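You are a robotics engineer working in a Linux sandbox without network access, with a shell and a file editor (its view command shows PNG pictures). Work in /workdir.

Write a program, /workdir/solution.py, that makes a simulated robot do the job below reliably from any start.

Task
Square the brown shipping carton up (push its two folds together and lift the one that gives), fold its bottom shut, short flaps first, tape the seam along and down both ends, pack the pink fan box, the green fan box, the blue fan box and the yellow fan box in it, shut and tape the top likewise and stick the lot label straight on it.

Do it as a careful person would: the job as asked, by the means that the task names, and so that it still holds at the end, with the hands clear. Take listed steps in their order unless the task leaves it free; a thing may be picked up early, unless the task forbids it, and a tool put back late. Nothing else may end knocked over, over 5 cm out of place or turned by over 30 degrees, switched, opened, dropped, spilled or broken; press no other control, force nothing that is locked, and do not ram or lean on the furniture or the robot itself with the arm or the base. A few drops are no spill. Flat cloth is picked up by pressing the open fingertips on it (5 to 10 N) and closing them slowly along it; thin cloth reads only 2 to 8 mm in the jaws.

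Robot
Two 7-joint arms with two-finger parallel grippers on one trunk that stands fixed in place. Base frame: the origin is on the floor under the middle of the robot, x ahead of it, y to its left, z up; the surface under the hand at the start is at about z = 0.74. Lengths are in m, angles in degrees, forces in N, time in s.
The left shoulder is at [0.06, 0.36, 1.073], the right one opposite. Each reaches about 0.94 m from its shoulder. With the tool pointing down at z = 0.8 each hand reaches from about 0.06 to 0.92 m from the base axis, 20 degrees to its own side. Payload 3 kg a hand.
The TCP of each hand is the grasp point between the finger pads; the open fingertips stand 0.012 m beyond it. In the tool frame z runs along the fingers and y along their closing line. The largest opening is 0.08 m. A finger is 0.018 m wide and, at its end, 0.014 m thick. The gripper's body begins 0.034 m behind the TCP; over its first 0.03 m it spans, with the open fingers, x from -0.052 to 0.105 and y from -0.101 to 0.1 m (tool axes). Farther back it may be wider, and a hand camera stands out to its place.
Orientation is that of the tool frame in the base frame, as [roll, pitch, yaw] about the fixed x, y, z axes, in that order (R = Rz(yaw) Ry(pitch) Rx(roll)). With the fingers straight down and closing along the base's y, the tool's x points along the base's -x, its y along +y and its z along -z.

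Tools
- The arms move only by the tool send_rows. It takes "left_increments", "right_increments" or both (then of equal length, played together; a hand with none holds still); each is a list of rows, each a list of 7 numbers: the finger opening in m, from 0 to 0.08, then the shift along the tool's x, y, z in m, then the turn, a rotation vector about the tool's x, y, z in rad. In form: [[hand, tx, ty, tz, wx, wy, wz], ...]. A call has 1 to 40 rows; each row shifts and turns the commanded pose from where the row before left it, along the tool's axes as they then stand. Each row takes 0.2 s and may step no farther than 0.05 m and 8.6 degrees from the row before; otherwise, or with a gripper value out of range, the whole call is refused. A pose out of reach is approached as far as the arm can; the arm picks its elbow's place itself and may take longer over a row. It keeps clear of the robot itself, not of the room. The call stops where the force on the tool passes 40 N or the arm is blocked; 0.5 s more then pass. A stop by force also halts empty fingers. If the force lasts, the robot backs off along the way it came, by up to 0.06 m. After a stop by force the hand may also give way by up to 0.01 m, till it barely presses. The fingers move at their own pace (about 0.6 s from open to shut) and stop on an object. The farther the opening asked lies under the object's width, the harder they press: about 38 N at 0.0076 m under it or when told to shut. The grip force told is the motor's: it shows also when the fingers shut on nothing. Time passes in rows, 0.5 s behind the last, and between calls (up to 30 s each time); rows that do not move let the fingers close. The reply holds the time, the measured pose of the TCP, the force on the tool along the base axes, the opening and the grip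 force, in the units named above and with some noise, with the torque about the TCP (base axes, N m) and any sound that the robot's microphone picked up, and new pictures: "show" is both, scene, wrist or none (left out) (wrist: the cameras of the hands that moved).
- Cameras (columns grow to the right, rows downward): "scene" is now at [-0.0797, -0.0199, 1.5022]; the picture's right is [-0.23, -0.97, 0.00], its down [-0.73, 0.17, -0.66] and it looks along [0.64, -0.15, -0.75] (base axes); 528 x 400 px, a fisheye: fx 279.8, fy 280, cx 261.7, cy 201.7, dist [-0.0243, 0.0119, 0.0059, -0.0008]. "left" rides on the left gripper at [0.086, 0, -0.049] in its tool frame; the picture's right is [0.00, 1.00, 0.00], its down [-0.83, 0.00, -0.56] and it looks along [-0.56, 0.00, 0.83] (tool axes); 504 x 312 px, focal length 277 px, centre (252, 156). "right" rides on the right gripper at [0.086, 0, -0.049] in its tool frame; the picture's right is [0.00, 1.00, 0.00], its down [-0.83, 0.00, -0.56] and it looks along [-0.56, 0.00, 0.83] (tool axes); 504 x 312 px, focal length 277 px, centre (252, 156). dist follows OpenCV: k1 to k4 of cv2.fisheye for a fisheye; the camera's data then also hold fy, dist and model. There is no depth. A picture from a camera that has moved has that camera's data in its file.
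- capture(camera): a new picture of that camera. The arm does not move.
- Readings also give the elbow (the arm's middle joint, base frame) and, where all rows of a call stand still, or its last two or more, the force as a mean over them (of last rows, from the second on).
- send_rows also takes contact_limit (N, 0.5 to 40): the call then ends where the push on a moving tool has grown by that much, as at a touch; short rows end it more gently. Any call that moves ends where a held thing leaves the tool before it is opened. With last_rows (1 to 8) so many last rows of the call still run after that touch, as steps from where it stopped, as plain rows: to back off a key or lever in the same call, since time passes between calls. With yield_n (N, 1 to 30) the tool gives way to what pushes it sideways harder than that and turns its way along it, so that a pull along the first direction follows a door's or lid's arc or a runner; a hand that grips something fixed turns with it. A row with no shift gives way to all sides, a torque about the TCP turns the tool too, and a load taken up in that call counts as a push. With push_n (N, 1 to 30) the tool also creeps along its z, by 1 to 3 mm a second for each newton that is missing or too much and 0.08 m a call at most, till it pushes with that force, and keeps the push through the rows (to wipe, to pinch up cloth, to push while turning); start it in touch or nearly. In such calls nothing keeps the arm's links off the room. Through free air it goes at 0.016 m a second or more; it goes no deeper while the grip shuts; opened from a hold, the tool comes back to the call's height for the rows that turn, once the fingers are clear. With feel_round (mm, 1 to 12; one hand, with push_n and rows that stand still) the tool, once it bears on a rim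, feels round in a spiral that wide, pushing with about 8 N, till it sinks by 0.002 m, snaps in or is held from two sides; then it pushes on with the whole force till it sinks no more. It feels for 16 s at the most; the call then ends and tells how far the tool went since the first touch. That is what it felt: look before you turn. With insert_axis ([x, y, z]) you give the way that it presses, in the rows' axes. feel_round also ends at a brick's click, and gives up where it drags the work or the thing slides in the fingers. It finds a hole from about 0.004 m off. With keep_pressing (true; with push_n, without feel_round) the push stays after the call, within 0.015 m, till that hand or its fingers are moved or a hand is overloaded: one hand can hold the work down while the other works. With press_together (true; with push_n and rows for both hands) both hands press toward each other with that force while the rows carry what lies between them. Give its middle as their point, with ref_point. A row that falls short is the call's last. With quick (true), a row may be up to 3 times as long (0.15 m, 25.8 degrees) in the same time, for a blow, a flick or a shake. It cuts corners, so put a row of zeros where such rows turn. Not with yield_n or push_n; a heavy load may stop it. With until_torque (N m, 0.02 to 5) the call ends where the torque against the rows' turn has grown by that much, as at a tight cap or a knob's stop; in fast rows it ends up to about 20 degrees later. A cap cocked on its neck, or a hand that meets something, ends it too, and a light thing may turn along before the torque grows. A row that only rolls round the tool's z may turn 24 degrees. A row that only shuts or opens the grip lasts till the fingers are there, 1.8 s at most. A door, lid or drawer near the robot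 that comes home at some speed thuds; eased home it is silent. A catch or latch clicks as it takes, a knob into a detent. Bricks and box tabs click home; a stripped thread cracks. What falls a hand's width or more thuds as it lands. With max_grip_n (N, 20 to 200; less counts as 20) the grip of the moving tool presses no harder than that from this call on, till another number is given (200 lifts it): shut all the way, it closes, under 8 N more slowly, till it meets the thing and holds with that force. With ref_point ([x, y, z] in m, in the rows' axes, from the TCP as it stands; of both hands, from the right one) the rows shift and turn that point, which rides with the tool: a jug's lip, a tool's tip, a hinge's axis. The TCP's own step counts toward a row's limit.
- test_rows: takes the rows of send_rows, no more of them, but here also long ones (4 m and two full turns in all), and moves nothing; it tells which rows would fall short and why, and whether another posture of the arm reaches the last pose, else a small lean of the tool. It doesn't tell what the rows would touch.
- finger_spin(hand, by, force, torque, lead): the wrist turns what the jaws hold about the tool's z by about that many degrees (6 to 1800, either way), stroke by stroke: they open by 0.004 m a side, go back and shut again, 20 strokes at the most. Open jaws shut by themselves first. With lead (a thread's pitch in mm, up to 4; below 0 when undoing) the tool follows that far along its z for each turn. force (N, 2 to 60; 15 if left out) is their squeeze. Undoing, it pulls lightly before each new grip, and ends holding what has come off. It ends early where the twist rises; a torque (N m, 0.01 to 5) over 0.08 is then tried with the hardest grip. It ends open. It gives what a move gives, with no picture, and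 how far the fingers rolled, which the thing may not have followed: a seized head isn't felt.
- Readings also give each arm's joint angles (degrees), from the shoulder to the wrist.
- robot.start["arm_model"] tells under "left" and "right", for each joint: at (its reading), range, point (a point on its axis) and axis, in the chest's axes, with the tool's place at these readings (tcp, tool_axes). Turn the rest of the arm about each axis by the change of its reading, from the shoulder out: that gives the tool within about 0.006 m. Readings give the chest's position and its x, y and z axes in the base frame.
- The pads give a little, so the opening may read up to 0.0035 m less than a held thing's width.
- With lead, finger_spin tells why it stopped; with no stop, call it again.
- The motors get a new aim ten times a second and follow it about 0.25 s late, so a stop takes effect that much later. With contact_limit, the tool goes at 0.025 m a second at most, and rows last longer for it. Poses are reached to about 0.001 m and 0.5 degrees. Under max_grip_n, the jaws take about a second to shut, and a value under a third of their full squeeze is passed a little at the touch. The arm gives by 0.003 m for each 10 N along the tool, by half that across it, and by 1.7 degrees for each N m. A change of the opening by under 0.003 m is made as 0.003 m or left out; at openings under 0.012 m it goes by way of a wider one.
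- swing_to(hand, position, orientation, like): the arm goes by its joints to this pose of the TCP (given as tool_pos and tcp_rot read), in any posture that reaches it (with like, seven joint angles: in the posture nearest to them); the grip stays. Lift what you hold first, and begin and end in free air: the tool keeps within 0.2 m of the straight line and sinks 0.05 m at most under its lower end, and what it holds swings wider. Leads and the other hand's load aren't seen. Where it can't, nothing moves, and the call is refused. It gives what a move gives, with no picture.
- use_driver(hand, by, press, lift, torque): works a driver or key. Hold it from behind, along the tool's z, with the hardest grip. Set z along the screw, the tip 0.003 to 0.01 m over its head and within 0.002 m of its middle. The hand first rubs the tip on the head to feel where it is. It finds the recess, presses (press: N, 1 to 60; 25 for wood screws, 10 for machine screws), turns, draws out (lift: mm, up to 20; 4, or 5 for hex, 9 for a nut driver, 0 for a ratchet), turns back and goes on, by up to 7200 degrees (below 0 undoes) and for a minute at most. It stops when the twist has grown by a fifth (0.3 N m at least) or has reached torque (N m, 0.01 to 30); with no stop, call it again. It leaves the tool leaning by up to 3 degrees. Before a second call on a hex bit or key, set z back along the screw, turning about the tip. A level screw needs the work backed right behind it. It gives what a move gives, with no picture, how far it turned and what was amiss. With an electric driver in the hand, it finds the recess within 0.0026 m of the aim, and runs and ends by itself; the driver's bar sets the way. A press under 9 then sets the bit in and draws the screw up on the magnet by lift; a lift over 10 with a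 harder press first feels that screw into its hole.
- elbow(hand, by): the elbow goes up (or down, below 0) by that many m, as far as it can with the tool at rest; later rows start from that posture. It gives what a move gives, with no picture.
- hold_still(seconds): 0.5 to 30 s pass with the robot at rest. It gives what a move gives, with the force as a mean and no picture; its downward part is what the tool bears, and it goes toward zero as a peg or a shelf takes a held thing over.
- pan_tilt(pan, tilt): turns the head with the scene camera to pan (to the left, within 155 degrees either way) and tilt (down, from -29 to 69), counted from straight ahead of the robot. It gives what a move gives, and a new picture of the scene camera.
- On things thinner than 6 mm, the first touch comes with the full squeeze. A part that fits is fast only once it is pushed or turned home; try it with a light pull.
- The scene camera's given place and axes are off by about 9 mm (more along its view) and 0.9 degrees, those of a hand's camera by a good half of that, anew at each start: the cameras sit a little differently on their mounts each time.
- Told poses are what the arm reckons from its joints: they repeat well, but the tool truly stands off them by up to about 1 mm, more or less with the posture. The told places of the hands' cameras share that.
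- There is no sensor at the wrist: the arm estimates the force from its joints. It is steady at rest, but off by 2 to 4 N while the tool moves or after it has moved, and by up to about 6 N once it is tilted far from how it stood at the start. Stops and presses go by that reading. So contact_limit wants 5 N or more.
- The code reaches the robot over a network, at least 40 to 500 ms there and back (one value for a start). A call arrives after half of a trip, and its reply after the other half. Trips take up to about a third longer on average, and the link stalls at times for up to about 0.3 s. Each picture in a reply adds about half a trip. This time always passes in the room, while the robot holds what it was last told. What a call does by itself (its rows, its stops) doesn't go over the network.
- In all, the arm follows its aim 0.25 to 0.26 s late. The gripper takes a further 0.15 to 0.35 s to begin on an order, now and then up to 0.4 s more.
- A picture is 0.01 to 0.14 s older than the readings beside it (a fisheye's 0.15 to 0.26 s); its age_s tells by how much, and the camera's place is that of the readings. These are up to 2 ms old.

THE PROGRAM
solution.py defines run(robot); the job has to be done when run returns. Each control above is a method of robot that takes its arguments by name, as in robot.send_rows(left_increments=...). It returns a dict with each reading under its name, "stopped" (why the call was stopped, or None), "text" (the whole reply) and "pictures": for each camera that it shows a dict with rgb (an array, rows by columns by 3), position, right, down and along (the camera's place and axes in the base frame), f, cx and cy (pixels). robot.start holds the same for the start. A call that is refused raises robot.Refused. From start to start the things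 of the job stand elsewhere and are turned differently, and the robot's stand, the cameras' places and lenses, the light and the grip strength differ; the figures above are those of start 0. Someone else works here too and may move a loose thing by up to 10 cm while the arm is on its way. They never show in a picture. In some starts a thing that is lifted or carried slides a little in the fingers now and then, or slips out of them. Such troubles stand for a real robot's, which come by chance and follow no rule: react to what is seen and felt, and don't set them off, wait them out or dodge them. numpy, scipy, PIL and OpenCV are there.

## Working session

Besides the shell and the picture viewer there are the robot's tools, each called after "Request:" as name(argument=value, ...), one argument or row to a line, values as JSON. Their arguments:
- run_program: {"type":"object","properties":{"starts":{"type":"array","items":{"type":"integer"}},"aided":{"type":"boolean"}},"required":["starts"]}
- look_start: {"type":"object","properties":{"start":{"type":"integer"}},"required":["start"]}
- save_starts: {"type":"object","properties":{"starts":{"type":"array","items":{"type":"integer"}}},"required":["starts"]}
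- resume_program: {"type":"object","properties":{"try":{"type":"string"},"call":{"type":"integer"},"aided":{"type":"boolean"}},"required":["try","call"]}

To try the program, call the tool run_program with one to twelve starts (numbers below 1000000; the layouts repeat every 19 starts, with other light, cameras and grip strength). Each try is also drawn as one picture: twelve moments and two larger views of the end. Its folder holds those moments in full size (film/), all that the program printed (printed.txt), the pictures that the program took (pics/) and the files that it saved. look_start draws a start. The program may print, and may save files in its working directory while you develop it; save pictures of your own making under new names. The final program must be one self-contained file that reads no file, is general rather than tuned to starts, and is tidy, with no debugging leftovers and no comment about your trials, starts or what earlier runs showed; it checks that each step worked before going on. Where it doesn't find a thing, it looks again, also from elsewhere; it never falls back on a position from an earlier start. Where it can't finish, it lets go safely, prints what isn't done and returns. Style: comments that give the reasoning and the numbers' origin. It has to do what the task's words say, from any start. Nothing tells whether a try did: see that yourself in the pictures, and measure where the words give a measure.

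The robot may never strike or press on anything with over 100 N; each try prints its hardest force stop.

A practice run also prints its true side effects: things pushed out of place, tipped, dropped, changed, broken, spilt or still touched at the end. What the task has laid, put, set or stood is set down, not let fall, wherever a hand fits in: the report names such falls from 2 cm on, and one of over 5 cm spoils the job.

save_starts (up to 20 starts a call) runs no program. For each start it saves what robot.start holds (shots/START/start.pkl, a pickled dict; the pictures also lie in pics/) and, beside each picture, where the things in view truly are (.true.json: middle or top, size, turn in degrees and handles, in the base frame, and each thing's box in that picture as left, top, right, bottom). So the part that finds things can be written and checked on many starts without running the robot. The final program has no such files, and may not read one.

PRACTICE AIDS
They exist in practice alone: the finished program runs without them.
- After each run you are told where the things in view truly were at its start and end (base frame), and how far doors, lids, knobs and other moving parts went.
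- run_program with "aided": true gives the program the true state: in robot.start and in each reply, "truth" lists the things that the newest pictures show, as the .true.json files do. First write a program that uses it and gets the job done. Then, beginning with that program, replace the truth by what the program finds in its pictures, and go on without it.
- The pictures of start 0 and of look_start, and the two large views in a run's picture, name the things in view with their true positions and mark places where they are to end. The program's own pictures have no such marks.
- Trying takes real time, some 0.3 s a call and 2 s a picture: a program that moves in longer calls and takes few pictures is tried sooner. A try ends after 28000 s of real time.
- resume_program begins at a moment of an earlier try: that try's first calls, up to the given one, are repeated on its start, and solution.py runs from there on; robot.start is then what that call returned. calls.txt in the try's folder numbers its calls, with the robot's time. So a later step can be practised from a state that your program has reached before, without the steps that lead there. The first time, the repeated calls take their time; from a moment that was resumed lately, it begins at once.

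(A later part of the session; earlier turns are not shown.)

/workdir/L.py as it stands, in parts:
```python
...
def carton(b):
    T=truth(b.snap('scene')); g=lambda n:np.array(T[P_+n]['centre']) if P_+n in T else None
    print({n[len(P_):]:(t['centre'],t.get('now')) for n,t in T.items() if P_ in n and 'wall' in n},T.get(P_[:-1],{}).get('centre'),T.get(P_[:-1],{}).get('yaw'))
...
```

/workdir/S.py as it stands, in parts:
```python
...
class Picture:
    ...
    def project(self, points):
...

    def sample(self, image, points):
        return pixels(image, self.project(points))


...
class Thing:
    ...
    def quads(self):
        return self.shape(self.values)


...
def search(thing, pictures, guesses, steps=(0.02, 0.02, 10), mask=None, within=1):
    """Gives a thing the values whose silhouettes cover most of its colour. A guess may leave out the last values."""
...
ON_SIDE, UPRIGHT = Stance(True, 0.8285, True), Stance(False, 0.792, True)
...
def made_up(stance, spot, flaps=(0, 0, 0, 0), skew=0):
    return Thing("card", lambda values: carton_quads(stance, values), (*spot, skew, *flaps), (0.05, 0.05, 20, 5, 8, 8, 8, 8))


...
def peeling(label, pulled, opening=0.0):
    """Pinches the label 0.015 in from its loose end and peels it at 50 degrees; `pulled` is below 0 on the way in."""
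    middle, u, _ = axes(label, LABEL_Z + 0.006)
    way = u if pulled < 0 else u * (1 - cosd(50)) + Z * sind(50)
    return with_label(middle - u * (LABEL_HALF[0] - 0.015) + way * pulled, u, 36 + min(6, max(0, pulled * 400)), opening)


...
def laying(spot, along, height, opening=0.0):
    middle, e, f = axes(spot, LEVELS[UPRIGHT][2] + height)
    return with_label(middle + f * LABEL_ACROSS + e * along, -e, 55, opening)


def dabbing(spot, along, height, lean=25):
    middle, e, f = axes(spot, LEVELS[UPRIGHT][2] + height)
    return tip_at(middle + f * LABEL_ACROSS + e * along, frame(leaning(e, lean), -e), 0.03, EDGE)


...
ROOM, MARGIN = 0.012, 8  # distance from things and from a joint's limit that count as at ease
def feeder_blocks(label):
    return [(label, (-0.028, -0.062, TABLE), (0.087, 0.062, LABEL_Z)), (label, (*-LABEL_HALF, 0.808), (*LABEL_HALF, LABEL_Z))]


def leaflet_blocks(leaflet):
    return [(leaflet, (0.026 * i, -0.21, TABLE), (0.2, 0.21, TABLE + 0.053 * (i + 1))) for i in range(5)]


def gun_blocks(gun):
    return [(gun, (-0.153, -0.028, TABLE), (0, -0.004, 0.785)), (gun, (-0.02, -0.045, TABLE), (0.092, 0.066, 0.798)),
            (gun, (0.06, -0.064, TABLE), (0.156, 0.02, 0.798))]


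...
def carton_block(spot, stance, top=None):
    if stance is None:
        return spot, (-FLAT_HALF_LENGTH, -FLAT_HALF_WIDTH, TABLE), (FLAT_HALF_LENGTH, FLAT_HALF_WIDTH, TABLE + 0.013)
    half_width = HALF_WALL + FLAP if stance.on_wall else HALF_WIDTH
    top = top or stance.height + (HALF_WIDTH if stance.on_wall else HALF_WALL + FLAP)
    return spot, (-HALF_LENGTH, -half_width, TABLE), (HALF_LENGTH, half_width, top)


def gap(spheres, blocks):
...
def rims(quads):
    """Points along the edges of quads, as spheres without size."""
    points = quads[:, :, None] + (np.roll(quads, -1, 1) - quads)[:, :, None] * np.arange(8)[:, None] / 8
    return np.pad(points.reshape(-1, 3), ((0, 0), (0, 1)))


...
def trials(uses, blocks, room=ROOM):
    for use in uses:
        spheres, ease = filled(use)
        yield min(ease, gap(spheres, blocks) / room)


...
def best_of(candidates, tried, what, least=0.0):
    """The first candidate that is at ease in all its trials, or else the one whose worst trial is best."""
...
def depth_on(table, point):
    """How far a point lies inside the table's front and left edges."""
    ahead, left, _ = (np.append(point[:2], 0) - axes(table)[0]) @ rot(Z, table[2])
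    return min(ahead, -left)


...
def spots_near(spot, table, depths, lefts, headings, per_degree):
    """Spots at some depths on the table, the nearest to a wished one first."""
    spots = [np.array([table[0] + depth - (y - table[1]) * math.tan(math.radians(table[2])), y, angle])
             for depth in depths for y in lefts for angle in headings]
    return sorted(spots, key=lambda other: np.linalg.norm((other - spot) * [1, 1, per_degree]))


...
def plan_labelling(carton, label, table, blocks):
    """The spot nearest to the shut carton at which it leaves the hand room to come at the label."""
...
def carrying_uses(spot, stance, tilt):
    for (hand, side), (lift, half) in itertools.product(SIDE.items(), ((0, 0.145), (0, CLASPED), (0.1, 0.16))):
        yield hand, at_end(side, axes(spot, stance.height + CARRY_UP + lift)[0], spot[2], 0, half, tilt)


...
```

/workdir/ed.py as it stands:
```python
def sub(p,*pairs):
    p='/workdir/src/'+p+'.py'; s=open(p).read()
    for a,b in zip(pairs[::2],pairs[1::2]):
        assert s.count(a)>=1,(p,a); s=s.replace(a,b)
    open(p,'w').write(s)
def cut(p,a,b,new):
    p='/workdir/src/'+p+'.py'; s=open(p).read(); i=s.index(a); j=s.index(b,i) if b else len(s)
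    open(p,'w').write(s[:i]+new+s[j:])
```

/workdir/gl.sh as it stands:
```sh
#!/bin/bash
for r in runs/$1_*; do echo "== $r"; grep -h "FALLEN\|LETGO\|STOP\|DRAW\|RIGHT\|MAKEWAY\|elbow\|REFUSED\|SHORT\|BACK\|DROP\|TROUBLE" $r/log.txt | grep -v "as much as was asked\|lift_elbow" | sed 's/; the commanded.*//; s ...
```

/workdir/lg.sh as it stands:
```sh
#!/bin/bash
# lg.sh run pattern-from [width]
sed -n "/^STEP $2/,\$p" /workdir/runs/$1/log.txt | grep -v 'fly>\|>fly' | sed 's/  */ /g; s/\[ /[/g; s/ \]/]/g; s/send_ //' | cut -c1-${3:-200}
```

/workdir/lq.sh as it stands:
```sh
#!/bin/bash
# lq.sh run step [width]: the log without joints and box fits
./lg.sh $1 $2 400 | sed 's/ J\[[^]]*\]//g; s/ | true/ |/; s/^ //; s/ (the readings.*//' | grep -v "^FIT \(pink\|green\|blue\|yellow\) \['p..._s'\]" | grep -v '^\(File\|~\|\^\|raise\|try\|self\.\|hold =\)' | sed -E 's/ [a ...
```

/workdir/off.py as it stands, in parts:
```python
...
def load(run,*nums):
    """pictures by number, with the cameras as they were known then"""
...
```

```bash
cd /workdir && sed -n 85,200p src/a_base.py; ./lq.sh 127_start42 13 220 | head -30; grep -A14 "^STEP 13" runs/127_start42/log.txt | cut -c1-260
```

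```text
def shifted(spot, along, left=0.0, turn=0.0):
    """A spot moved along its heading and to its left, and turned."""
    return np.array([*place([along, left, 0], spot)[:2], spot[2] + turn])


def grid(spot, along, across, height):
    """Points at all pairs of distances along a spot's heading and to its left."""
    u, v = np.meshgrid(along, across, indexing="ij")
    return place(np.stack([u, v, np.full(u.shape, height)], -1), spot)


def cuboid(low, high):
    """The six faces of a box between two corners, as quads."""
    corners = np.array(list(itertools.product(*zip(low, high))))
    return corners[[[0, 1, 3, 2], [4, 5, 7, 6], [0, 1, 5, 4], [2, 3, 7, 6], [0, 2, 6, 4], [1, 3, 7, 5]]]


def drum(x, y, radius, low, high):
    """An upright cylinder, as quads."""
    rim = [(x + radius * cosd(a), y + radius * sind(a)) for a in range(0, 361, 15)]
    sides = [[(*p, low), (*q, low), (*q, high), (*p, high)] for p, q in zip(rim, rim[1:])]
    caps = [[(x, y, z)] + [(*p, z) for p in rim[i:i + 3]] for i in range(0, 24, 2) for z in (low, high)]
    return np.array(sides + caps)


# ---------------------------------------------------------------- the arms' kinematics
# Link lengths as read from robot.start["arm_model"]. The left arm's readings mirror the right arm's.

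SHOULDER = {hand: np.array([0.06, 0.36 * SIDE[hand], 1.073]) for hand in HANDS}
UPPER_ARM, ELBOW_OFFSET, FOREARM, WRIST_OFFSET, TOOL_LENGTH = 0.316, 0.0825, 0.384, 0.088, 0.207
# The elbow's lower limit is raised to 40: the arm is straight at about 27 and has no reserve left there.
LIMITS = np.array([[-164, 164], [-99, 99], [-164, 164], [40, 174], [-164, 164], [-33, 179], [-209, 119]])


def arm_points(hand, joints):
    """An arm's elbow, wrist and TCP, and the orientation after each joint."""
    R, frames = np.eye(3), []
    for i, angle in enumerate(joints):
        R = R @ (rot(Y, angle) if i % 2 else rot(Z, -SIDE[hand] * angle))
        frames.append(R)
    elbow = SHOULDER[hand] + frames[2] @ [ELBOW_OFFSET, 0, UPPER_ARM]
    wrist = elbow + frames[3] @ [-ELBOW_OFFSET, 0, FOREARM]
    return elbow, wrist, wrist + frames[5] @ [-WRIST_OFFSET, 0, TOOL_LENGTH], frames


def arm_spheres(hand, joints):
    """Spheres (x, y, z, radius) that fill an arm down to its hand."""
    shoulder, (elbow, wrist, tcp, frames) = SHOULDER[hand], arm_points(hand, joints)
    spheres = [(shoulder - Z * d, 0.083) for d in (0, 0.08, 0.16, 0.24, 0.32)]
    spheres += [(shoulder + frames[2][:, 2] * d, 0.073) for d in (0.08, 0.16, 0.24)] + [(elbow, 0.088)]
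    spheres += [(wrist - frames[3][:, 2] * d, 0.068) for d in (0.36, 0.29, 0.22, 0.15, 0.08, 0)]
    spheres += [(wrist + frames[4] @ [0, 0.07, -d], 0.048) for d in (0, 0.07, 0.14)]
    spheres += [(tcp - frames[6][:, 2] * d, 0.05) for d in (0.26, 0.21, 0.16, 0.11)]
    return np.array([(*centre, radius) for centre, radius in spheres])


def hand_spheres(position, R, opening):
    """Spheres (x, y, z, radius) that fill a hand: its body, the block and the camera on it, and the fingers."""
    spheres = [(x, y, z, 0.018) for x in (-0.014, 0.014) for y in np.linspace(-0.084, 0.084, 7) for z in (-0.052, -0.082)]
    spheres += [(-0.034, y, -0.062, 0.019) for y in (-0.015, 0.015)] + [(0.048, 0, -0.066, 0.018), (0.084, 0, -0.052, 0.026)]
    spheres += [(0, side * (opening / 2 + radius), z, radius) for side in (1, -1)
                for z, radius in ((0.004, 0.008), (-0.008, 0.009), (-0.023, 0.012))]
    spheres = np.array(spheres)
    return np.column_stack([position + spheres[:, :3] @ R.T, spheres[:, 3]])


def postures(hand, position, R):
    """All joint angles that give a tool pose, the best first, each with its least distance from a limit.

    The last joint is swept through its range; the other six then follow in closed form.
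    """
    def dot(a, b):
        return (a * b).sum(-1, keepdims=True)

    sign = -SIDE[hand]
    l1, l2 = math.hypot(UPPER_ARM, ELBOW_OFFSET), math.hypot(FOREARM, ELBOW_OFFSET)
    bend1, bend2 = math.atan2(ELBOW_OFFSET, UPPER_ARM), math.atan2(ELBOW_OFFSET, FOREARM)
    j7 = np.radians(np.tile(np.arange(-207, 119, 3.0), 2))[:, None]
    branch = np.repeat([1, -1], len(j7) // 2)[:, None]
    x6 = np.cos(j7) * R[:, 0] - sign * np.sin(j7) * R[:, 1]
    y6 = np.cross(R[:, 2], x6)
    reach = position - TOOL_LENGTH * R[:, 2] + WRIST_OFFSET * x6 - SHOULDER[hand]
    length = np.sqrt(dot(reach, reach))
    reach = reach / length
    with np.errstate(invalid="ignore", divide="ignore"):
        j4 = np.pi - np.arccos((l1 ** 2 + l2 ** 2 - length ** 2) / (2 * l1 * l2)) + bend1 + bend2
        slope = np.arccos((l2 ** 2 + length ** 2 - l1 ** 2) / (2 * l2 * length)) + bend2
        across = y6 - reach * dot(y6, reach)
        size = np.sqrt(dot(across, across))
        share = dot(reach, y6) / np.tan(slope) / size
        to_elbow = (share * across + branch * np.sqrt(1 - share ** 2) * np.cross(reach, across)) / size
    z4, y4 = np.cos(slope) * reach - np.sin(slope) * to_elbow, np.cross(to_elbow, reach)
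    x4 = np.cross(y4, z4)
    z3 = np.cos(j4) * z4 - np.sin(j4) * x4
    j1, j2 = np.arctan2(z3[:, 1:2], z3[:, :1]), np.arccos(np.clip(z3[:, 2:], -1, 1))
    j3 = np.arctan2(y4[:, 2:], -np.cross(y4, z3)[:, 2:])
    j5, j6 = np.arctan2(-dot(y6, x4), dot(y6, y4)), np.arctan2(-dot(z4, x6), dot(z4, R[:, 2]))
    back = np.pi * (abs(j3) > np.pi / 2)
    q = np.degrees(np.hstack([sign * wrap(j1 + back, 2 * np.pi), np.cos(back) * j2, sign * wrap(j3 + back, 2 * np.pi),
                              j4, sign * j5, j6, j7]))
    margin = np.minimum(q - LIMITS[:, 0], LIMITS[:, 1] - q).min(1)
    swivel = np.degrees(np.arcsin(np.minimum(abs(y4[:, 2]), 1)))
    good = np.flatnonzero((margin > 0) & (to_elbow[:, 2] > 0) & (swivel < 55))
    # An upright elbow keeps the arms apart and off the work; nearness to a limit weighs three times as much.
    order = good[np.argsort(swivel[good] + 3 * np.maximum(0, 30 - margin[good]))]
    return list(zip(q[order], margin[order]))


def unlike(joints, other):
    """How much two postures differ. The first and third joints count together: with the upper arm upright they are one."""
    change = joints - other
    return abs(change[0] + change[2]) + abs(change[4:]).sum()


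def posture(hand, position, R):
    return next(iter(postures(hand, position, R)), (None, -1))
STEP 13 fold the long top flaps 1046.3 cpu 14 carton [0.4785 -0.2022 77.8636] work [0.48 -0.2 80.]
1065.6 fold_long_top_flaps:2072 R [0.507 -0.235 0.859] F[-5 -2 17] o0.060 
1067.4 fold_long_top_flaps:2073 L [0.373 -0.125 1.029] F[-1 0 2] o0.060 SHORT left hand out of reach, approached as far as the arm can row 5 (row 5: the arm would meet the other arm; short by 0.007 m and 0.0 degrees)
LETGO <run_path>.FellShort: a move ended early (left hand out of reach, approached as far as the arm can) ['fold_long_top_flaps:2073', 'move:544']
1068.3 let_go:1656 L [0.373 -0.124 1.029] F[-1 0 2] o0.060 SHORT left hand out of reach, approached as far as the arm can row 1 (row 1: the arm would meet the other arm; short by 0.01 m and 0.0 degrees)
1069.9 let_go:1656 R [0.519 -0.237 0.892] F[-2 -1 -1] o0.060 
1071.0 glide:1613 L [0.374 -0.124 1.082] F[0 -1 -1] o0.060 SHORT left hand out of reach, approached as far as the arm can row 2 (row 2: the arm would meet the other arm; short by 0.018 m and 0.0 degrees)
1077.1 glide:1613 R [0.518 -0.237 1.096] F[-1 0 -1] o0.060 
FIT card ['p112_s', 'p113_l', 'p114_r'] [0.4788 -0.2024 77.9289 -0.4671 84.2747 1.3177 83.4889 50.3213] m0.86 n645 | [0.565, -0.217, 0.792] -102.0 90 bbf=90.3 btf=1.1 bw=92.0 fbf=90.1 ftf=48.9 lbf=89.8 ltf=88.7 lw=88.0 r
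1108.4 fold_long_top_flaps:2072 R [0.507 -0.234 0.859] F[-3 -1 14] o0.060 
1110.1 fold_long_top_flaps:2073 L [0.372 -0.128 1.028] F[0 1 1] o0.060 SHORT left hand out of reach, approached as far as the arm can row 5 (row 5: the arm would meet the other arm; short by 0.004 m and 0.0 degrees)
LETGO <run_path>.FellShort: a move ended early (left hand out of reach, approached as far as the arm can) ['fold_long_top_flaps:2073', 'move:544']
1111.1 let_go:1656 L [0.372 -0.126 1.033] F[-1 -3 0] o0.060 SHORT left hand out of reach, approached as far as the arm can row 1 (row 1: the arm would meet the other arm; short by 0.005 m and 0.0 degrees)
1112.6 let_go:1656 R [0.519 -0.237 0.892] F[0 1 0] o0.060 
1113.8 glide:1613 L [0.373 -0.127 1.085] F[1 0 1] o0.060 SHORT left hand out of reach, approached as far as the arm can row 2 (row 2: the arm would meet the other arm; short by 0.015 m and 0.0 degrees)
1119.8 glide:1613 R [0.519 -0.237 1.096] F[-1 1 -1] o0.060 
FIT card ['p115_s', 'p116_l', 'p117_r'] [0.4785 -0.2024 77.9034 -0.5891 83.8879 1.4009 83.0792 51.5107] m0.87 n655 | [0.565, -0.217, 0.792] -102.0 90 bbf=90.3 btf=1.1 bw=92.0 fbf=90.1 ftf=50.1 lbf=89.7 ltf=88.8 lw=88.0 r
1151.0 fold_long_top_flaps:2072 R [0.507 -0.235 0.859] F[-4 -1 15] o0.060 
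1152.8 fold_long_top_flaps:2073 L [0.374 -0.117 1.032] F[1 0 0] o0.060 SHORT left hand out of reach, approached as far as the arm can row 5 (row 5: the arm would meet the other arm; short by 0.015 m and 0.0 degrees)
LETGO <run_path>.FellShort: a move ended early (left hand out of reach, approached as far as the arm can) ['fold_long_top_flaps:2073', 'move:544']
1153.7 let_go:1656 L [0.374 -0.117 1.034] F[2 -1 2] o0.060 SHORT left hand out of reach, approached as far as the arm can row 1 (row 1: the arm would meet the other arm; short by 0.009 m and 0.0 degrees)
1155.3 let_go:1656 R [0.519 -0.237 0.892] F[-1 0 0] o0.060 
1156.5 glide:1613 L [0.375 -0.117 1.079] F[1 -2 0] o0.060 SHORT left hand out of reach, approached as far as the arm can row 2 (row 2: the arm would meet the other arm; short by 0.021 m and 0.0 degrees)
1162.5 glide:1613 R [0.519 -0.236 1.096] F[-1 -1 0] o0.060 
FIT card ['p118_s', 'p119_l', 'p120_r'] [0.4785 -0.2024 77.8509 -0.4249 82.8181 1.3121 83.0592 51.7806] m0.86 n638 | [0.565, -0.217, 0.792] -102.0 90 bbf=90.3 btf=1.1 bw=92.0 fbf=90.1 ftf=50.5 lbf=89.7 ltf=88.8 lw=88.0 r
1194.0 fold_long_top_flaps:2072 R [0.508 -0.234 0.859] F[1 -2 12] o0.059 
1195.7 fold_long_top_flaps:2073 L [0.376 -0.115 1.034] F[1 -1 1] o0.060 SHORT left hand out of reach, approached as far as the arm can row 5 (row 5: the arm would meet the other arm; short by 0.018 m and 0.0 degrees)
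LETGO <run_path>.FellShort: a move ended early (left hand out of reach, approached as far as the arm can) ['fold_long_top_flaps:2073', 'move:544']
1196.7 let_go:1656 L [0.376 -0.115 1.034] F[1 -1 1] o0.060 SHORT left hand out of reach, approached as far as the arm can row 1 (row 1: the arm would meet the other arm; short by 0.01 m and 0.0 degrees)
1198.2 let_go:1656 R [0.519 -0.236 0.892] F[-1 0 0] o0.060 
STEP 13 fold the long top flaps 1046.3 cpu 14 carton [ 0.4785 -0.2022 77.8636] work [ 0.48 -0.2  80.  ]
  1050.9 swing reach_long_flaps>fly:1627 L [ 0.394 -0.033  1.1  ] F[ 1 -1  1] o0.080 J[ 39 -13   8 132  15  49  27]   
  1054.1 swing reach_long_flaps>fly:1627 R [ 0.533 -0.362  1.1  ] F[-1  0 -1] o0.080 J[  34   -7  -37  119    7   81 -180]   
  1055.5 send_ reach_long_flaps>fly:1629 L [ 0.393 -0.033  1.076] F[ 0 -2  1] o0.060 J[ 39 -12   8 134  15  45  26] R [ 0.533 -0.362  1.076] F[-2  0  0] o0.060 J[  34   -6  -38  121    8   78 -182]   
  1057.9 swing reach_long_flaps>fly:1627 R [ 0.558 -0.245  1.076] F[-1  0 -1] o0.060 J[  72    0  -64  116   15   76 -173]   
  1061.6 send_ reach_long_flaps>fly:1629 R [ 0.558 -0.246  0.918] F[-2  0  1] o0.060 J[  62   21  -55  124   35   61 -191]   
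  1065.6 send_ attempt>fold_long_top_flaps:2072 R [ 0.507 -0.235  0.859] F[-5 -2 17] o0.060 J[  64   29  -53  125   35   67 -181]   
  1067.4 send_ attempt>fold_long_top_flaps:2073 L [ 0.373 -0.125  1.029] F[-1  0  2] o0.060 J[ 42   2  14 127  12  37  36]    SHORT left hand out of reach, approached as far as the arm can row 5 (row 5: the arm would meet the other arm; short by 0.007 m and 0.
LETGO <run_path>.FellShort: a move ended early (left hand out of reach, approached as far as the arm can) ['fold_long_top_flaps:2073', 'move:544']
  1068.3 send_ attempt>let_go:1656 L [ 0.373 -0.124  1.029] F[-1  0  2] o0.060 J[ 42   2  13 127  12  37  36]    SHORT left hand out of reach, approached as far as the arm can row 1 (row 1: the arm would meet the other arm; short by 0.01 m and 0.0 degrees)
  1069.9 send_ attempt>let_go:1656 R [ 0.519 -0.237  0.892] F[-2 -1 -1] o0.060 J[  65   27  -56  123   32   71 -179]   
  1071.0 send_ rise>glide:1613 L [ 0.374 -0.124  1.082] F[ 0 -1 -1] o0.060 J[ 42  -2  13 124  12  45  37]    SHORT left hand out of reach, approached as far as the arm can row 2 (row 2: the arm would meet the other arm; short by 0.018 m and 0.0 degrees)
  1074.2 swing park>fly:1627 L [0.4  0.4  1.14] F[0 0 1] o0.060 J[ -6 -40  -1 145   0  75 -57]   
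  1075.1 send_ park>fly:1629 L [0.4  0.4  1.14] F[-1 -1  1] o0.060 J[ -6 -40   0 145   0  75 -56]   
  1077.1 send_ rise>glide:1613 R [ 0.518 -0.237  1.096] F[-1  0 -1] o0.060 J[  77    2  -67  112   10   91 -160]   
```

```bash
cd /workdir && sed -n 86,125p src/e_poses.py; cat off.py | head -30; ls runs/*/state15.pkl | sed 's/.*start//; s/\/.*//' | awk '{print $1%19}' | sort -n | uniq -c | tr '\n' ' '
```

```text
    R = frame(-side * e * cosd(tilt) - up * sind(tilt), up)
    return tip_at(point + side * e * half + up * EDGE, R, 0.02, EDGE)


class Turn(NamedTuple):
    """A quarter turn: the grip (towards the robot, up) from the carton's middle, and how far beyond the work spot it lands."""
    before: Stance
    after: Stance
    grip: tuple
    beyond: float
    tilt: float  # the hands rise to this as they set the carton down, to keep the wrists off the table's things


TURNS = (Turn(TUBE, BOTTOM_UP, (0.02, 0.061), 0, 6), Turn(BOTTOM_UP, ON_SIDE, (0.02, 0.0235), 0.043, 6),
         Turn(ON_SIDE, UPRIGHT, (0.028, 0.058), 0, 25))
TURN_Z = 1.02  # the carton's far corner swings 0.22 under the grip
CLASPED, CARRY_UP = 0.1175, 0.025  # the fingertips' distance and height from the middle of a carton that they carry


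def landing(turn, work):
    return np.append(work[:2] + axes(work)[2][:2] * turn.beyond, work[2])


def turn_grips(turn, start, goal):
    near, up = turn.grip
    return (axes(start, turn.before.height + up)[0] - axes(start)[2] * near,
            axes(goal, turn.after.height + near + 0.0005)[0] + axes(goal)[2] * up)


# Heights of the short flaps' hinges, of the long flaps' hinges and of the shut flaps' face.
LEVELS = {BOTTOM_UP: (0.923, 0.927, 0.929), UPRIGHT: (0.841, 0.843, 0.845)}
HINGE_ALONG, HINGE_ACROSS = 0.122, 0.087


def inside(spot, z, along, across=0.027, roll=0, opening=None):
    """Fingers down, closing along the seam. At 0.027 across, camera and body just fit between the long flaps."""
    middle, e, f = axes(spot, z)
    return Pose(middle + e * along + f * across, frame(leaning(e, roll), -f), opening)


from S import *
import pickle,glob,json
np.set_printoptions(precision=4, suppress=True, linewidth=200)
def start_pics(s):
    st=pickle.load(open(f'/workdir/shots/{s}/start.pkl','rb'))
    sp=np.concatenate([arm_spheres(h,st[h+'_joint angles']) for h in HANDS]+[hand_spheres(np.array(st[h+'_tool_pos']),down(0),0.08) for h in HANDS])
    return {n:Picture(Camera(n),d,sp) for n,d in st['pictures'].items()}
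def run_pics(d,cams=None,sel='*'):
    cams=cams or {n:Camera(n) for n in('scene','left','right')}; out=[]
    for f in sorted(glob.glob(f'{d}/p{sel}_*.pkl')):
        k=pickle.load(open(f,'rb')); sp=np.concatenate([arm_spheres(h,k['joints'][h]) for h in HANDS]+[hand_spheres(*k['pose'][h]) for h in HANDS])
        p=Picture(cams[k['name']],k['data'],sp); p.k=k; p.tag=f.split('/')[-1][:-4]; t=k['truth'] or []
        p.truth={x['name']:x for x in (t['things'] if isinstance(t,dict) else t)}; out.append(p)
    return out,cams
def draw(p,things,sc=2,extra=(),crop=None,edges=True):
    im=cv2.resize(p.data['rgb'][:,:,::-1],None,fx=sc,fy=sc,interpolation=cv2.INTER_CUBIC)
    cl=cv2.resize(p.clear,None,fx=sc,fy=sc,interpolation=cv2.INTER_NEAREST); im[cl==0]=im[cl==0]*0.6
    T=lambda uv:np.int32(((uv+0.5)*sc-0.5)*8)
    for t in things:
        for q in t.quads():
            r=(q[:,None]+(np.roll(q,-1,0)-q)[:,None]*np.arange(4)[:,None]/4).reshape(-1,3); cv2.polylines(im,[T(p.project(r))],True,(255,255,0),1,cv2.LINE_AA,3)
        if edges and t.colour!='dark':
            n,E=outline(t,p,0.006)
            if E:
                for uv in E[4]: cv2.circle(im,tuple(int(v) for v in T(uv)),8,(0,0,255),-1,cv2.LINE_AA,3)
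    for P in extra: cv2.polylines(im,[T(p.project(P))],False,(0,255,0),1,cv2.LINE_AA,3)
    if crop: im=im[int(crop[1]*sc):int(crop[3]*sc),int(crop[0]*sc):int(crop[2]*sc)]
    cv2.putText(im,getattr(p,'tag',''),(3,14),0,0.5,(0,255,255),1)
    return im
def mont(ims,cols,out='/workdir/v/a.png'):
      2 0       2 1       1 2       3 3       3 4       2 5       1 6       2 7       1 8       2 9       1 10       4 11       1 12       2 13       2 14       2 15       1 16       4 17       1 18 
```

```bash
cd /workdir && cat > k90.py <<'E'
from off import *
import re
def plan2(carton, label, table, blocks):
    def tried(c):
        spot,tilt=c
        yield (depth_on(table, spot) - 0.085) / 0.02
        for share in (1,0.5):
            yield gap(rims(made_up(UPRIGHT, carton+(spot-carton)*share, (90,) * 4).quads()), blocks) / ROOM
        yield from trials([("left", peeling(label, pulled, 0.04)) for pulled in (-0.035, 0)], [carton_block(spot, UPRIGHT, 0.845)], 0.04)
        if spot is not carton:
            yield from trials([*carrying_uses(carton, UPRIGHT, tilt),*carrying_uses(spot, UPRIGHT, tilt)], blocks)
        yield from trials([("left", laying(spot, 0.042, 0.18)), ("left", laying(spot, 0.032, 0.035)),
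                           ("left", laying(spot, 0.09, 0.04)), ("right", dabbing(spot, -0.052, 0))], blocks)
    spots = spots_near(carton, table, np.arange(0.105, 0.24, 0.02), np.arange(-0.44, 0.2, 0.02), [carton[2]], 0)
    c=best_of(list(itertools.product([carton, *spots],(25,35,45))), tried, "labelling the carton")
    return c,min(tried(c))
seen={}
for f in sorted(glob.glob('runs/*/state15.pkl')):
    s=int(re.search(r'start(\d+)',f)[1]); st=pickle.load(open(f,'rb'))[1][1]
    b=feeder_blocks(st['label'])+leaflet_blocks(st['leaflet'])+gun_blocks(st['gun'])
    try: g=plan_labelling(st['carton'],st['label'],st['table'],b); a='stay' if g is st['carton'] else (g-st['carton'])[:2].round(2)
    except NoRoom: a='NOROOM'
    try: (g,t),sc=plan2(st['carton'],st['label'],st['table'],b); c=('stay' if g is st['carton'] else (g-st['carton'])[:2].round(2),t,round(sc,2))
    except NoRoom: c='NOROOM'
    print(s%19,f[5:-12],a,c)
E
python k90.py | sort -n
```

```text
0 109_start38 [0.02 0.24] (array([0.02, 0.24]), 25, np.float64(1.18))
0 125_start76 [0.02 0.25] (array([0.02, 0.25]), 25, np.float64(1.2))
1 109_start39 [-0.02 -0.15] (array([-0.02, -0.15]), 25, np.float64(1.04))
1 125_start77 [-0.03 -0.16] (array([-0.03, -0.16]), 25, np.float64(1.09))
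2 119_start59 [0.02 0.34] (array([0.02, 0.34]), 25, np.float64(1.04))
3 109_start41 stay ('stay', 25, np.float64(1.26))
3 125_start79 stay ('stay', 25, np.float64(1.5))
3 127_start79 stay ('stay', 25, np.float64(1.41))
4 084_start4 stay ('stay', 25, np.float64(1.1))
4 109_start42 stay ('stay', 25, np.float64(1.33))
4 127_start61 stay ('stay', 25, np.float64(1.24))
5 119_start62 stay ('stay', 25, np.float64(1.31))
5 127_start24 stay ('stay', 25, np.float64(1.19))
6 125_start63 stay ('stay', 25, np.float64(1.5))
7 101_start26 [-0.02  0.24] (array([-0.02,  0.24]), 25, 1.09)
7 127_start64 [-0.02  0.22] (array([-0.02,  0.22]), 25, 1.03)
8 119_start65 [0.01 0.28] (array([0.01, 0.28]), 25, np.float64(1.35))
9 106_start28 [ 0.02 -0.  ] (array([ 0.02, -0.  ]), 25, np.float64(1.99))
9 119_start66 stay ('stay', 25, np.float64(1.19))
10 119_start67 [-0.   -0.07] (array([-0.  , -0.07]), 25, np.float64(1.0))
11 109_start49 [ 0.01 -0.02] (array([ 0.01, -0.02]), 25, np.float64(1.27))
11 125_start87 [ 0.02 -0.02] (array([ 0.02, -0.02]), 25, np.float64(1.33))
11 127_start49 [ 0.02 -0.02] (array([ 0.02, -0.02]), 25, np.float64(1.31))
11 127_start87 [ 0.02 -0.02] (array([ 0.02, -0.02]), 25, np.float64(1.3))
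12 127_start50 [ 0.02 -0.06] (array([ 0.02, -0.06]), 25, np.float64(1.31))
13 101_start32 [-0.01 -0.01] (array([-0.01, -0.01]), 25, np.float64(1.04))
13 119_start70 [ 0.   -0.01] (array([ 0.  , -0.01]), 25, np.float64(1.1))
14 109_start52 stay ('stay', 25, np.float64(1.39))
14 125_start90 stay ('stay', 25, np.float64(1.28))
15 119_start72 [-0.    0.37] (array([-0.  ,  0.37]), 25, np.float64(0.87))
15 125_start72 [-0.01  0.37] (array([-0.01,  0.37]), 25, np.float64(0.86))
16 127_start92 [ 0.02 -0.08] (array([ 0.02, -0.08]), 35, np.float64(1.42))
17 119_start74 [ 0.02 -0.04] (array([ 0.02, -0.04]), 25, np.float64(1.17))
17 125_start74 [ 0.01 -0.04] (array([ 0.01, -0.04]), 25, np.float64(1.17))
17 127_start55 [ 0.02 -0.04] (array([ 0.02, -0.04]), 25, np.float64(1.14))
17 127_start74 [ 0.03 -0.04] (array([ 0.03, -0.04]), 25, np.float64(1.19))
18 119_start75 [ 0.02 -0.06] (array([ 0.02, -0.06]), 25, np.float64(1.37))
```

```bash
cd /workdir && grep -h "shove\|FALLEN\|DRAW" runs/127_start50/log.txt | sed 's/ J\[[^]]*\]//g; s/; the commanded.*//; s/(the readings.*//' | cut -c1-230 | head -24; cat k89.py
```

```text
FALLEN ['p043_scene'] [ 0.424 -0.524  0.769] handle [ 0.332 -0.541  0.769] z [0. 0. 1.] | true [0.425, -0.523, 0.769] [[0.331, -0.54, 0.769]] -1.0 0
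DRAW [ 0.333 -0.408  0.769] [-0.32  0.27 -0.91] [ 0.08 -0.07  0.  ]
  459.1 swing shove_gun>fly:1627 R [ 0.333 -0.407  1.1  ] F[2 0 0] o0.080   
  464.7 send_ shove_gun>fly:1629 R [ 0.334 -0.408  0.829] F[1 0 1] o0.035   
  467.7 send_ free_gun>shove_gun:2128 R [ 0.334 -0.408  0.77 ] F[2 0 0] o0.035   
  471.0 send_ free_gun>shove_gun:2129 R [ 0.377 -0.444  0.77 ] F[1 0 0] o0.035   STOP stopped in row 14 (right hand): the force on the tool changed by as much as was asked
  472.2 send_ free_gun>shove_gun:2130 R [ 0.365 -0.435  0.77 ] F[ 2  0 -1] o0.035   
FALLEN ['p054_scene'] [ 0.435 -0.534  0.769] handle [ 0.343 -0.547  0.769] z [0. 0. 1.] | true [0.436, -0.533, 0.769] [[0.342, -0.546, 0.769]] -2.0 0
DRAW [ 0.417 -0.43   0.77 ] [ 0. -0. -1.] [ 0.06 -0.1   0.  ]
  548.2 swing shove_gun>fly:1627 R [ 0.417 -0.43   1.1  ] F[1 0 0] o0.080   
  553.8 send_ shove_gun>fly:1629 R [ 0.416 -0.43   0.83 ] F[ 1 -1  0] o0.035   
  556.8 send_ free_gun>shove_gun:2128 R [ 0.417 -0.429  0.77 ] F[ 1  0 -1] o0.035   
  560.5 send_ free_gun>shove_gun:2129 R [ 0.451 -0.487  0.769] F[ 1 -1  0] o0.035   STOP stopped in row 16 (right hand): the force on the tool changed by as much as was asked
  561.7 send_ free_gun>shove_gun:2130 R [ 0.443 -0.475  0.77 ] F[ 2 -2 -1] o0.035   
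FALLEN ['p065_scene'] [ 0.445 -0.551  0.769] handle [ 0.352 -0.558  0.769] z [0. 0. 1.] | true [0.445, -0.55, 0.769] [[0.351, -0.558, 0.769]] -6.0 0
DRAW [ 0.39  -0.621  0.77 ] [ 0.  0. -1.] [0.08 0.07 0.  ]
  634.7 swing shove_gun>fly:1627 R [ 0.39  -0.621  1.1  ] F[2 0 0] o0.080   
  640.3 send_ shove_gun>fly:1629 R [ 0.39  -0.621  0.83 ] F[0 1 0] o0.035   
  643.3 send_ free_gun>shove_gun:2128 R [ 0.39  -0.621  0.77 ] F[ 1  0 -2] o0.035   
  645.5 send_ free_gun>shove_gun:2129 R [ 0.413 -0.601  0.77 ] F[ 1 -1 -1] o0.035   STOP stopped in row 8 (right hand): the force on the tool changed by as much as was asked
  646.7 send_ free_gun>shove_gun:2130 R [ 0.402 -0.611  0.77 ] F[2 0 0] o0.035   
FALLEN ['p076_scene'] [ 0.448 -0.545  0.769] handle [ 0.355 -0.545  0.769] z [0. 0. 1.] | true [0.449, -0.543, 0.769] [[0.354, -0.544, 0.769]] -10.0 0
DRAW [ 0.326 -0.6    0.77 ] [ 0.  0. -1.] [0.1  0.04 0.  ]
  716.9 swing shove_gun>fly:1627 R [ 0.326 -0.6    1.1  ] F[1 1 0] o0.080   
from k35 import *
import pickle
def state(run,i):
    d=pickle.load(open(f'runs/{run}/state{i}.pkl','rb'))[1][1]; return d
d=state('127_start50',5); tb=d['table']; blocks=feeder_blocks(d['label'])+leaflet_blocks(d['leaflet'])+[carton_block(d['carton'],BOTTOM_UP,0.985)]
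print(d['carton'],tb)
for p,a in (((0.424,-0.524),-1),((0.448,-0.545),-10),((0.462,-0.535),-29)):
    gun=Pose(np.array([*p,0.769]),rot(Z,a))
    for way in rightings(gun)[:6]: print(np.round(list(righting_trials(way,tb,blocks)),1),way[0].position.round(2),way[0].R[:,2].round(2))
    print()
d=state('127_start24',5); tb=d['table']; blocks=feeder_blocks(d['label'])+leaflet_blocks(d['leaflet'])+[carton_block(d['carton'],BOTTOM_UP,0.93)]
print(d['gun_home'],d['carton'],tb)
print([l for l in open('runs/127_start24/log.txt') if l.startswith('FALLEN')][0])
for pitch in (-25,-10,0,10,25):
  for roll in (90,-90):
    R=rot(Z,-17)@rot(Y,pitch)@rot(X,roll); gun=Pose(np.array([0.508,-0.458,0.784]),R)
    if R[1,2]<0: continue
    try: plan_laying_over(gun,d['gun_home'],tb,blocks); r='ok'
    except NoRoom as e: r=e
    print(pitch,roll,R[:,2].round(2),r,[round(gap_to_gun(hand_spheres(*astride_roll(gun,f,l)),gun,slice(0,3,2)),3) for l in (0,20,-20,40,-40) for f in (1,-1)])
```

```bash
cd /workdir && cat > e130.py <<'E'
from ed import *
sub('b_vision', '''    def sample(self, image, points):
''', '''    def covering(self, top):
        """The pixels inside the rim of a grid of points."""
        rim = np.concatenate([top[0], top[:, -1], top[-1, ::-1], top[::-1, 0]])
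        return cv2.fillPoly(np.zeros_like(self.clear), [np.int32(self.project(rim))], 1)

    def sample(self, image, points):
''')
E
grep -n "within\b" src/*.py | grep -v '#\|"""'; grep -n "search(" src/*.py; sed -n 133,216p src/d_things.py
```

```text
src/b_vision.py:213:def search(thing, pictures, guesses, steps=(0.02, 0.02, 10), mask=None, within=1):
src/b_vision.py:215:    gains = [np.where(picture.mask(thing.colour) if mask is None else mask, 1, -0.6).astype(np.float32) * (picture.clear * within)
src/d_things.py:125:    search(thing, [picture], [(*middle, angle) for middle in middles for angle in headings], within=on_table)
src/d_things.py:205:    search(label, [picture], guesses, steps=(0.01, 0.01, 8), within=near)
src/b_vision.py:213:def search(thing, pictures, guesses, steps=(0.02, 0.02, 10), mask=None, within=1):
src/c_rig.py:114:            row = re.search(r"row (\d+)", stop or "")
src/d_things.py:125:    search(thing, [picture], [(*middle, angle) for middle in middles for angle in headings], within=on_table)
src/d_things.py:137:    search(gun, [picture], [(*(roll - rot(Z, a) @ ROLL)[:2], a) for a in range(0, 360, 6)], steps=(0.01, 0.01, 4))
src/d_things.py:205:    search(label, [picture], guesses, steps=(0.01, 0.01, 8), within=near)
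src/d_things.py:214:    search(leaflet, [picture], guesses, steps=(0.02, 0.02, 4), mask=board)
src/g_job.py:159:        search(thing, self.pictures, guesses, steps)
src/g_job.py:660:        search(gun, pictures, [(self.hold[0] + turn, *self.hold[1:]) for turn in range(-20, 21, 5)], (3, 0.006, 0))
src/g_job.py:697:        search(carton, pictures, [carton.values], (0.008, 0.008, 4))
def find_gun(picture, table):
    """The roll alone does not tell the heading, so the search starts all round it."""
    gun = find(lying("gun", GUN + Z * GUN_Z), picture, table, 0.012, GUN_Z, range(0, 360, 30))
    roll = place(ROLL, gun.spot)
    search(gun, [picture], [(*(roll - rot(Z, a) @ ROLL)[:2], a) for a in range(0, 360, 6)], steps=(0.01, 0.01, 4))
    gun.values[2] = wrap(gun.values[2])
    return gun


def without_tape(pictures, spot, top):
    """The tape on the carton is as orange as the gun's roll, so all but red is hidden along it."""
    band = place(SHUT_CARTON * [1, 0.4, 1] + Z * top, spot)
    for picture in pictures:
        picture.clear[(picture.silhouette(band) > 0) & ~picture.mask("red")] = 0
    return pictures


def find_gun_part(pictures, table):
    """The point over the table that most pictures show amid the gun's colour."""
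    points = np.array([grid(table, np.arange(0, 0.6, 0.012), np.arange(-TABLE_WIDTH, 0, 0.012), z) for z in np.arange(GUN_Z, 1, 0.015)])
    votes = sum(picture.sample(cv2.blur(np.float32(picture.mask("gun") * picture.clear), (21, 21)), points) for picture in pictures)
    return points.reshape(-1, 3)[votes.argmax()]


def find_fallen_gun(pictures, part):
    """The gun's frame, whichever way up it has landed, from a point on the roll or the handle."""
    def turned(angles):
        return rot(Z, angles[0]) @ rot(Y, angles[1]) @ rot(X, angles[2])

    def gun_frame(values):
        return Pose(values[:3] - turned(values[3:]) @ ROLL, turned(values[3:]))

    def gains(picture):
        coloured, red = picture.mask("gun"), picture.mask("red")
        miss = np.where(picture.mask("card"), -0.1, -0.6)  # the carton may hide a part
        layers = np.where(coloured, 1 - 0.8 * red, miss), np.where(coloured, 0.2 + 0.8 * red, miss), -0.6 * coloured
        return [np.float32(layer * picture.clear) for layer in layers]

    def score(values):
        """The gun's parts are painted over each other as they are seen."""
        gun, total = gun_frame(values), 0
        for picture, (orange, red, steel) in views:
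            from_below = (picture.data["position"] - gun.position) @ gun.R[:, 2] < 0
            red_parts = np.concatenate([GUN[:6], HUB * [1, 1, -1 if from_below else 1]])
            seen = np.zeros_like(red)
            for gain, quads in [(orange, GUN[6:]), (red, red_parts), (steel, PLATE)][:2 + from_below]:
                cv2.copyTo(gain, picture.silhouette(gun.carrying(quads)), seen)
            total += seen.sum()
        return total

    def guesses(attitude):
        anchors = itertools.product(range(0, 360, 15), ((0, 0, 0), (0, 0.035, 0), (-0.1, -0.026, 0), (-0.15, -0.026, 0)))
        return [np.append(part - turned((turn, *attitude)) @ anchor, (turn, *attitude)) for turn, anchor in anchors]

    views = [(picture, gains(picture)) for picture in pictures]
    steps, attitudes = (0.015, 0.015, 0.015, 12, 15, 20), itertools.product((-10, 45), (0, 90, 180, 270))
    best = climb(score, [climb(score, guesses(attitude), steps) for attitude in attitudes], np.divide(steps, 2))
    area = sum(np.sum(picture.silhouette(gun_frame(best).carrying(GUN)) * picture.clear) for picture in pictures)
    if score(best) <= 0.18 * area:  # rightly placed it scores 0.27 to 0.85 a pixel, else under 0.1
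        raise Trouble("the tape gun was not found")
    return gun_frame(best)


def find_label(picture, table):
    """The white label is told from other white things by the dark feeder that it lies on."""
    inner = np.array([*place([0.05, -0.03, 0], table)[:2], table[2]])
    feeder = find(lying("dark", FEEDER), picture, inner, 0.012, 0.79, range(0, 360, 30), depth=0.5)
    label = lying("white", LABEL)
    middle = place([0.03, 0, 0], feeder.spot)
    near = np.zeros_like(picture.clear)
    cv2.fillConvexPoly(near, np.int32(picture.project(middle + Z * LABEL_Z + [heading(a) * 0.11 for a in range(0, 360, 20)])), 1)
    guesses = [(middle[0] + dx, middle[1], angle) for dx in (-0.03, 0) for angle in range(-90, 90, 12)]
    search(label, [picture], guesses, steps=(0.01, 0.01, 8), within=near)
    label.values[2] = wrap(label.values[2], 180)  # a feeder offers the loose end to the worker
    return label


def find_leaflet(picture, table):
    leaflet = lying("white", LEAFLET)
    board = cv2.morphologyEx(np.uint8(picture.mask("white")), cv2.MORPH_CLOSE, np.ones((11, 11), np.uint8))
    guesses = grid(table, np.arange(0.3, 0.6, 0.05), np.arange(-1.1, -0.1, 0.06), 0).reshape(-1, 3) + [0, 0, table[2]]
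    search(leaflet, [picture], guesses, steps=(0.02, 0.02, 4), mask=board)
    return leaflet
```

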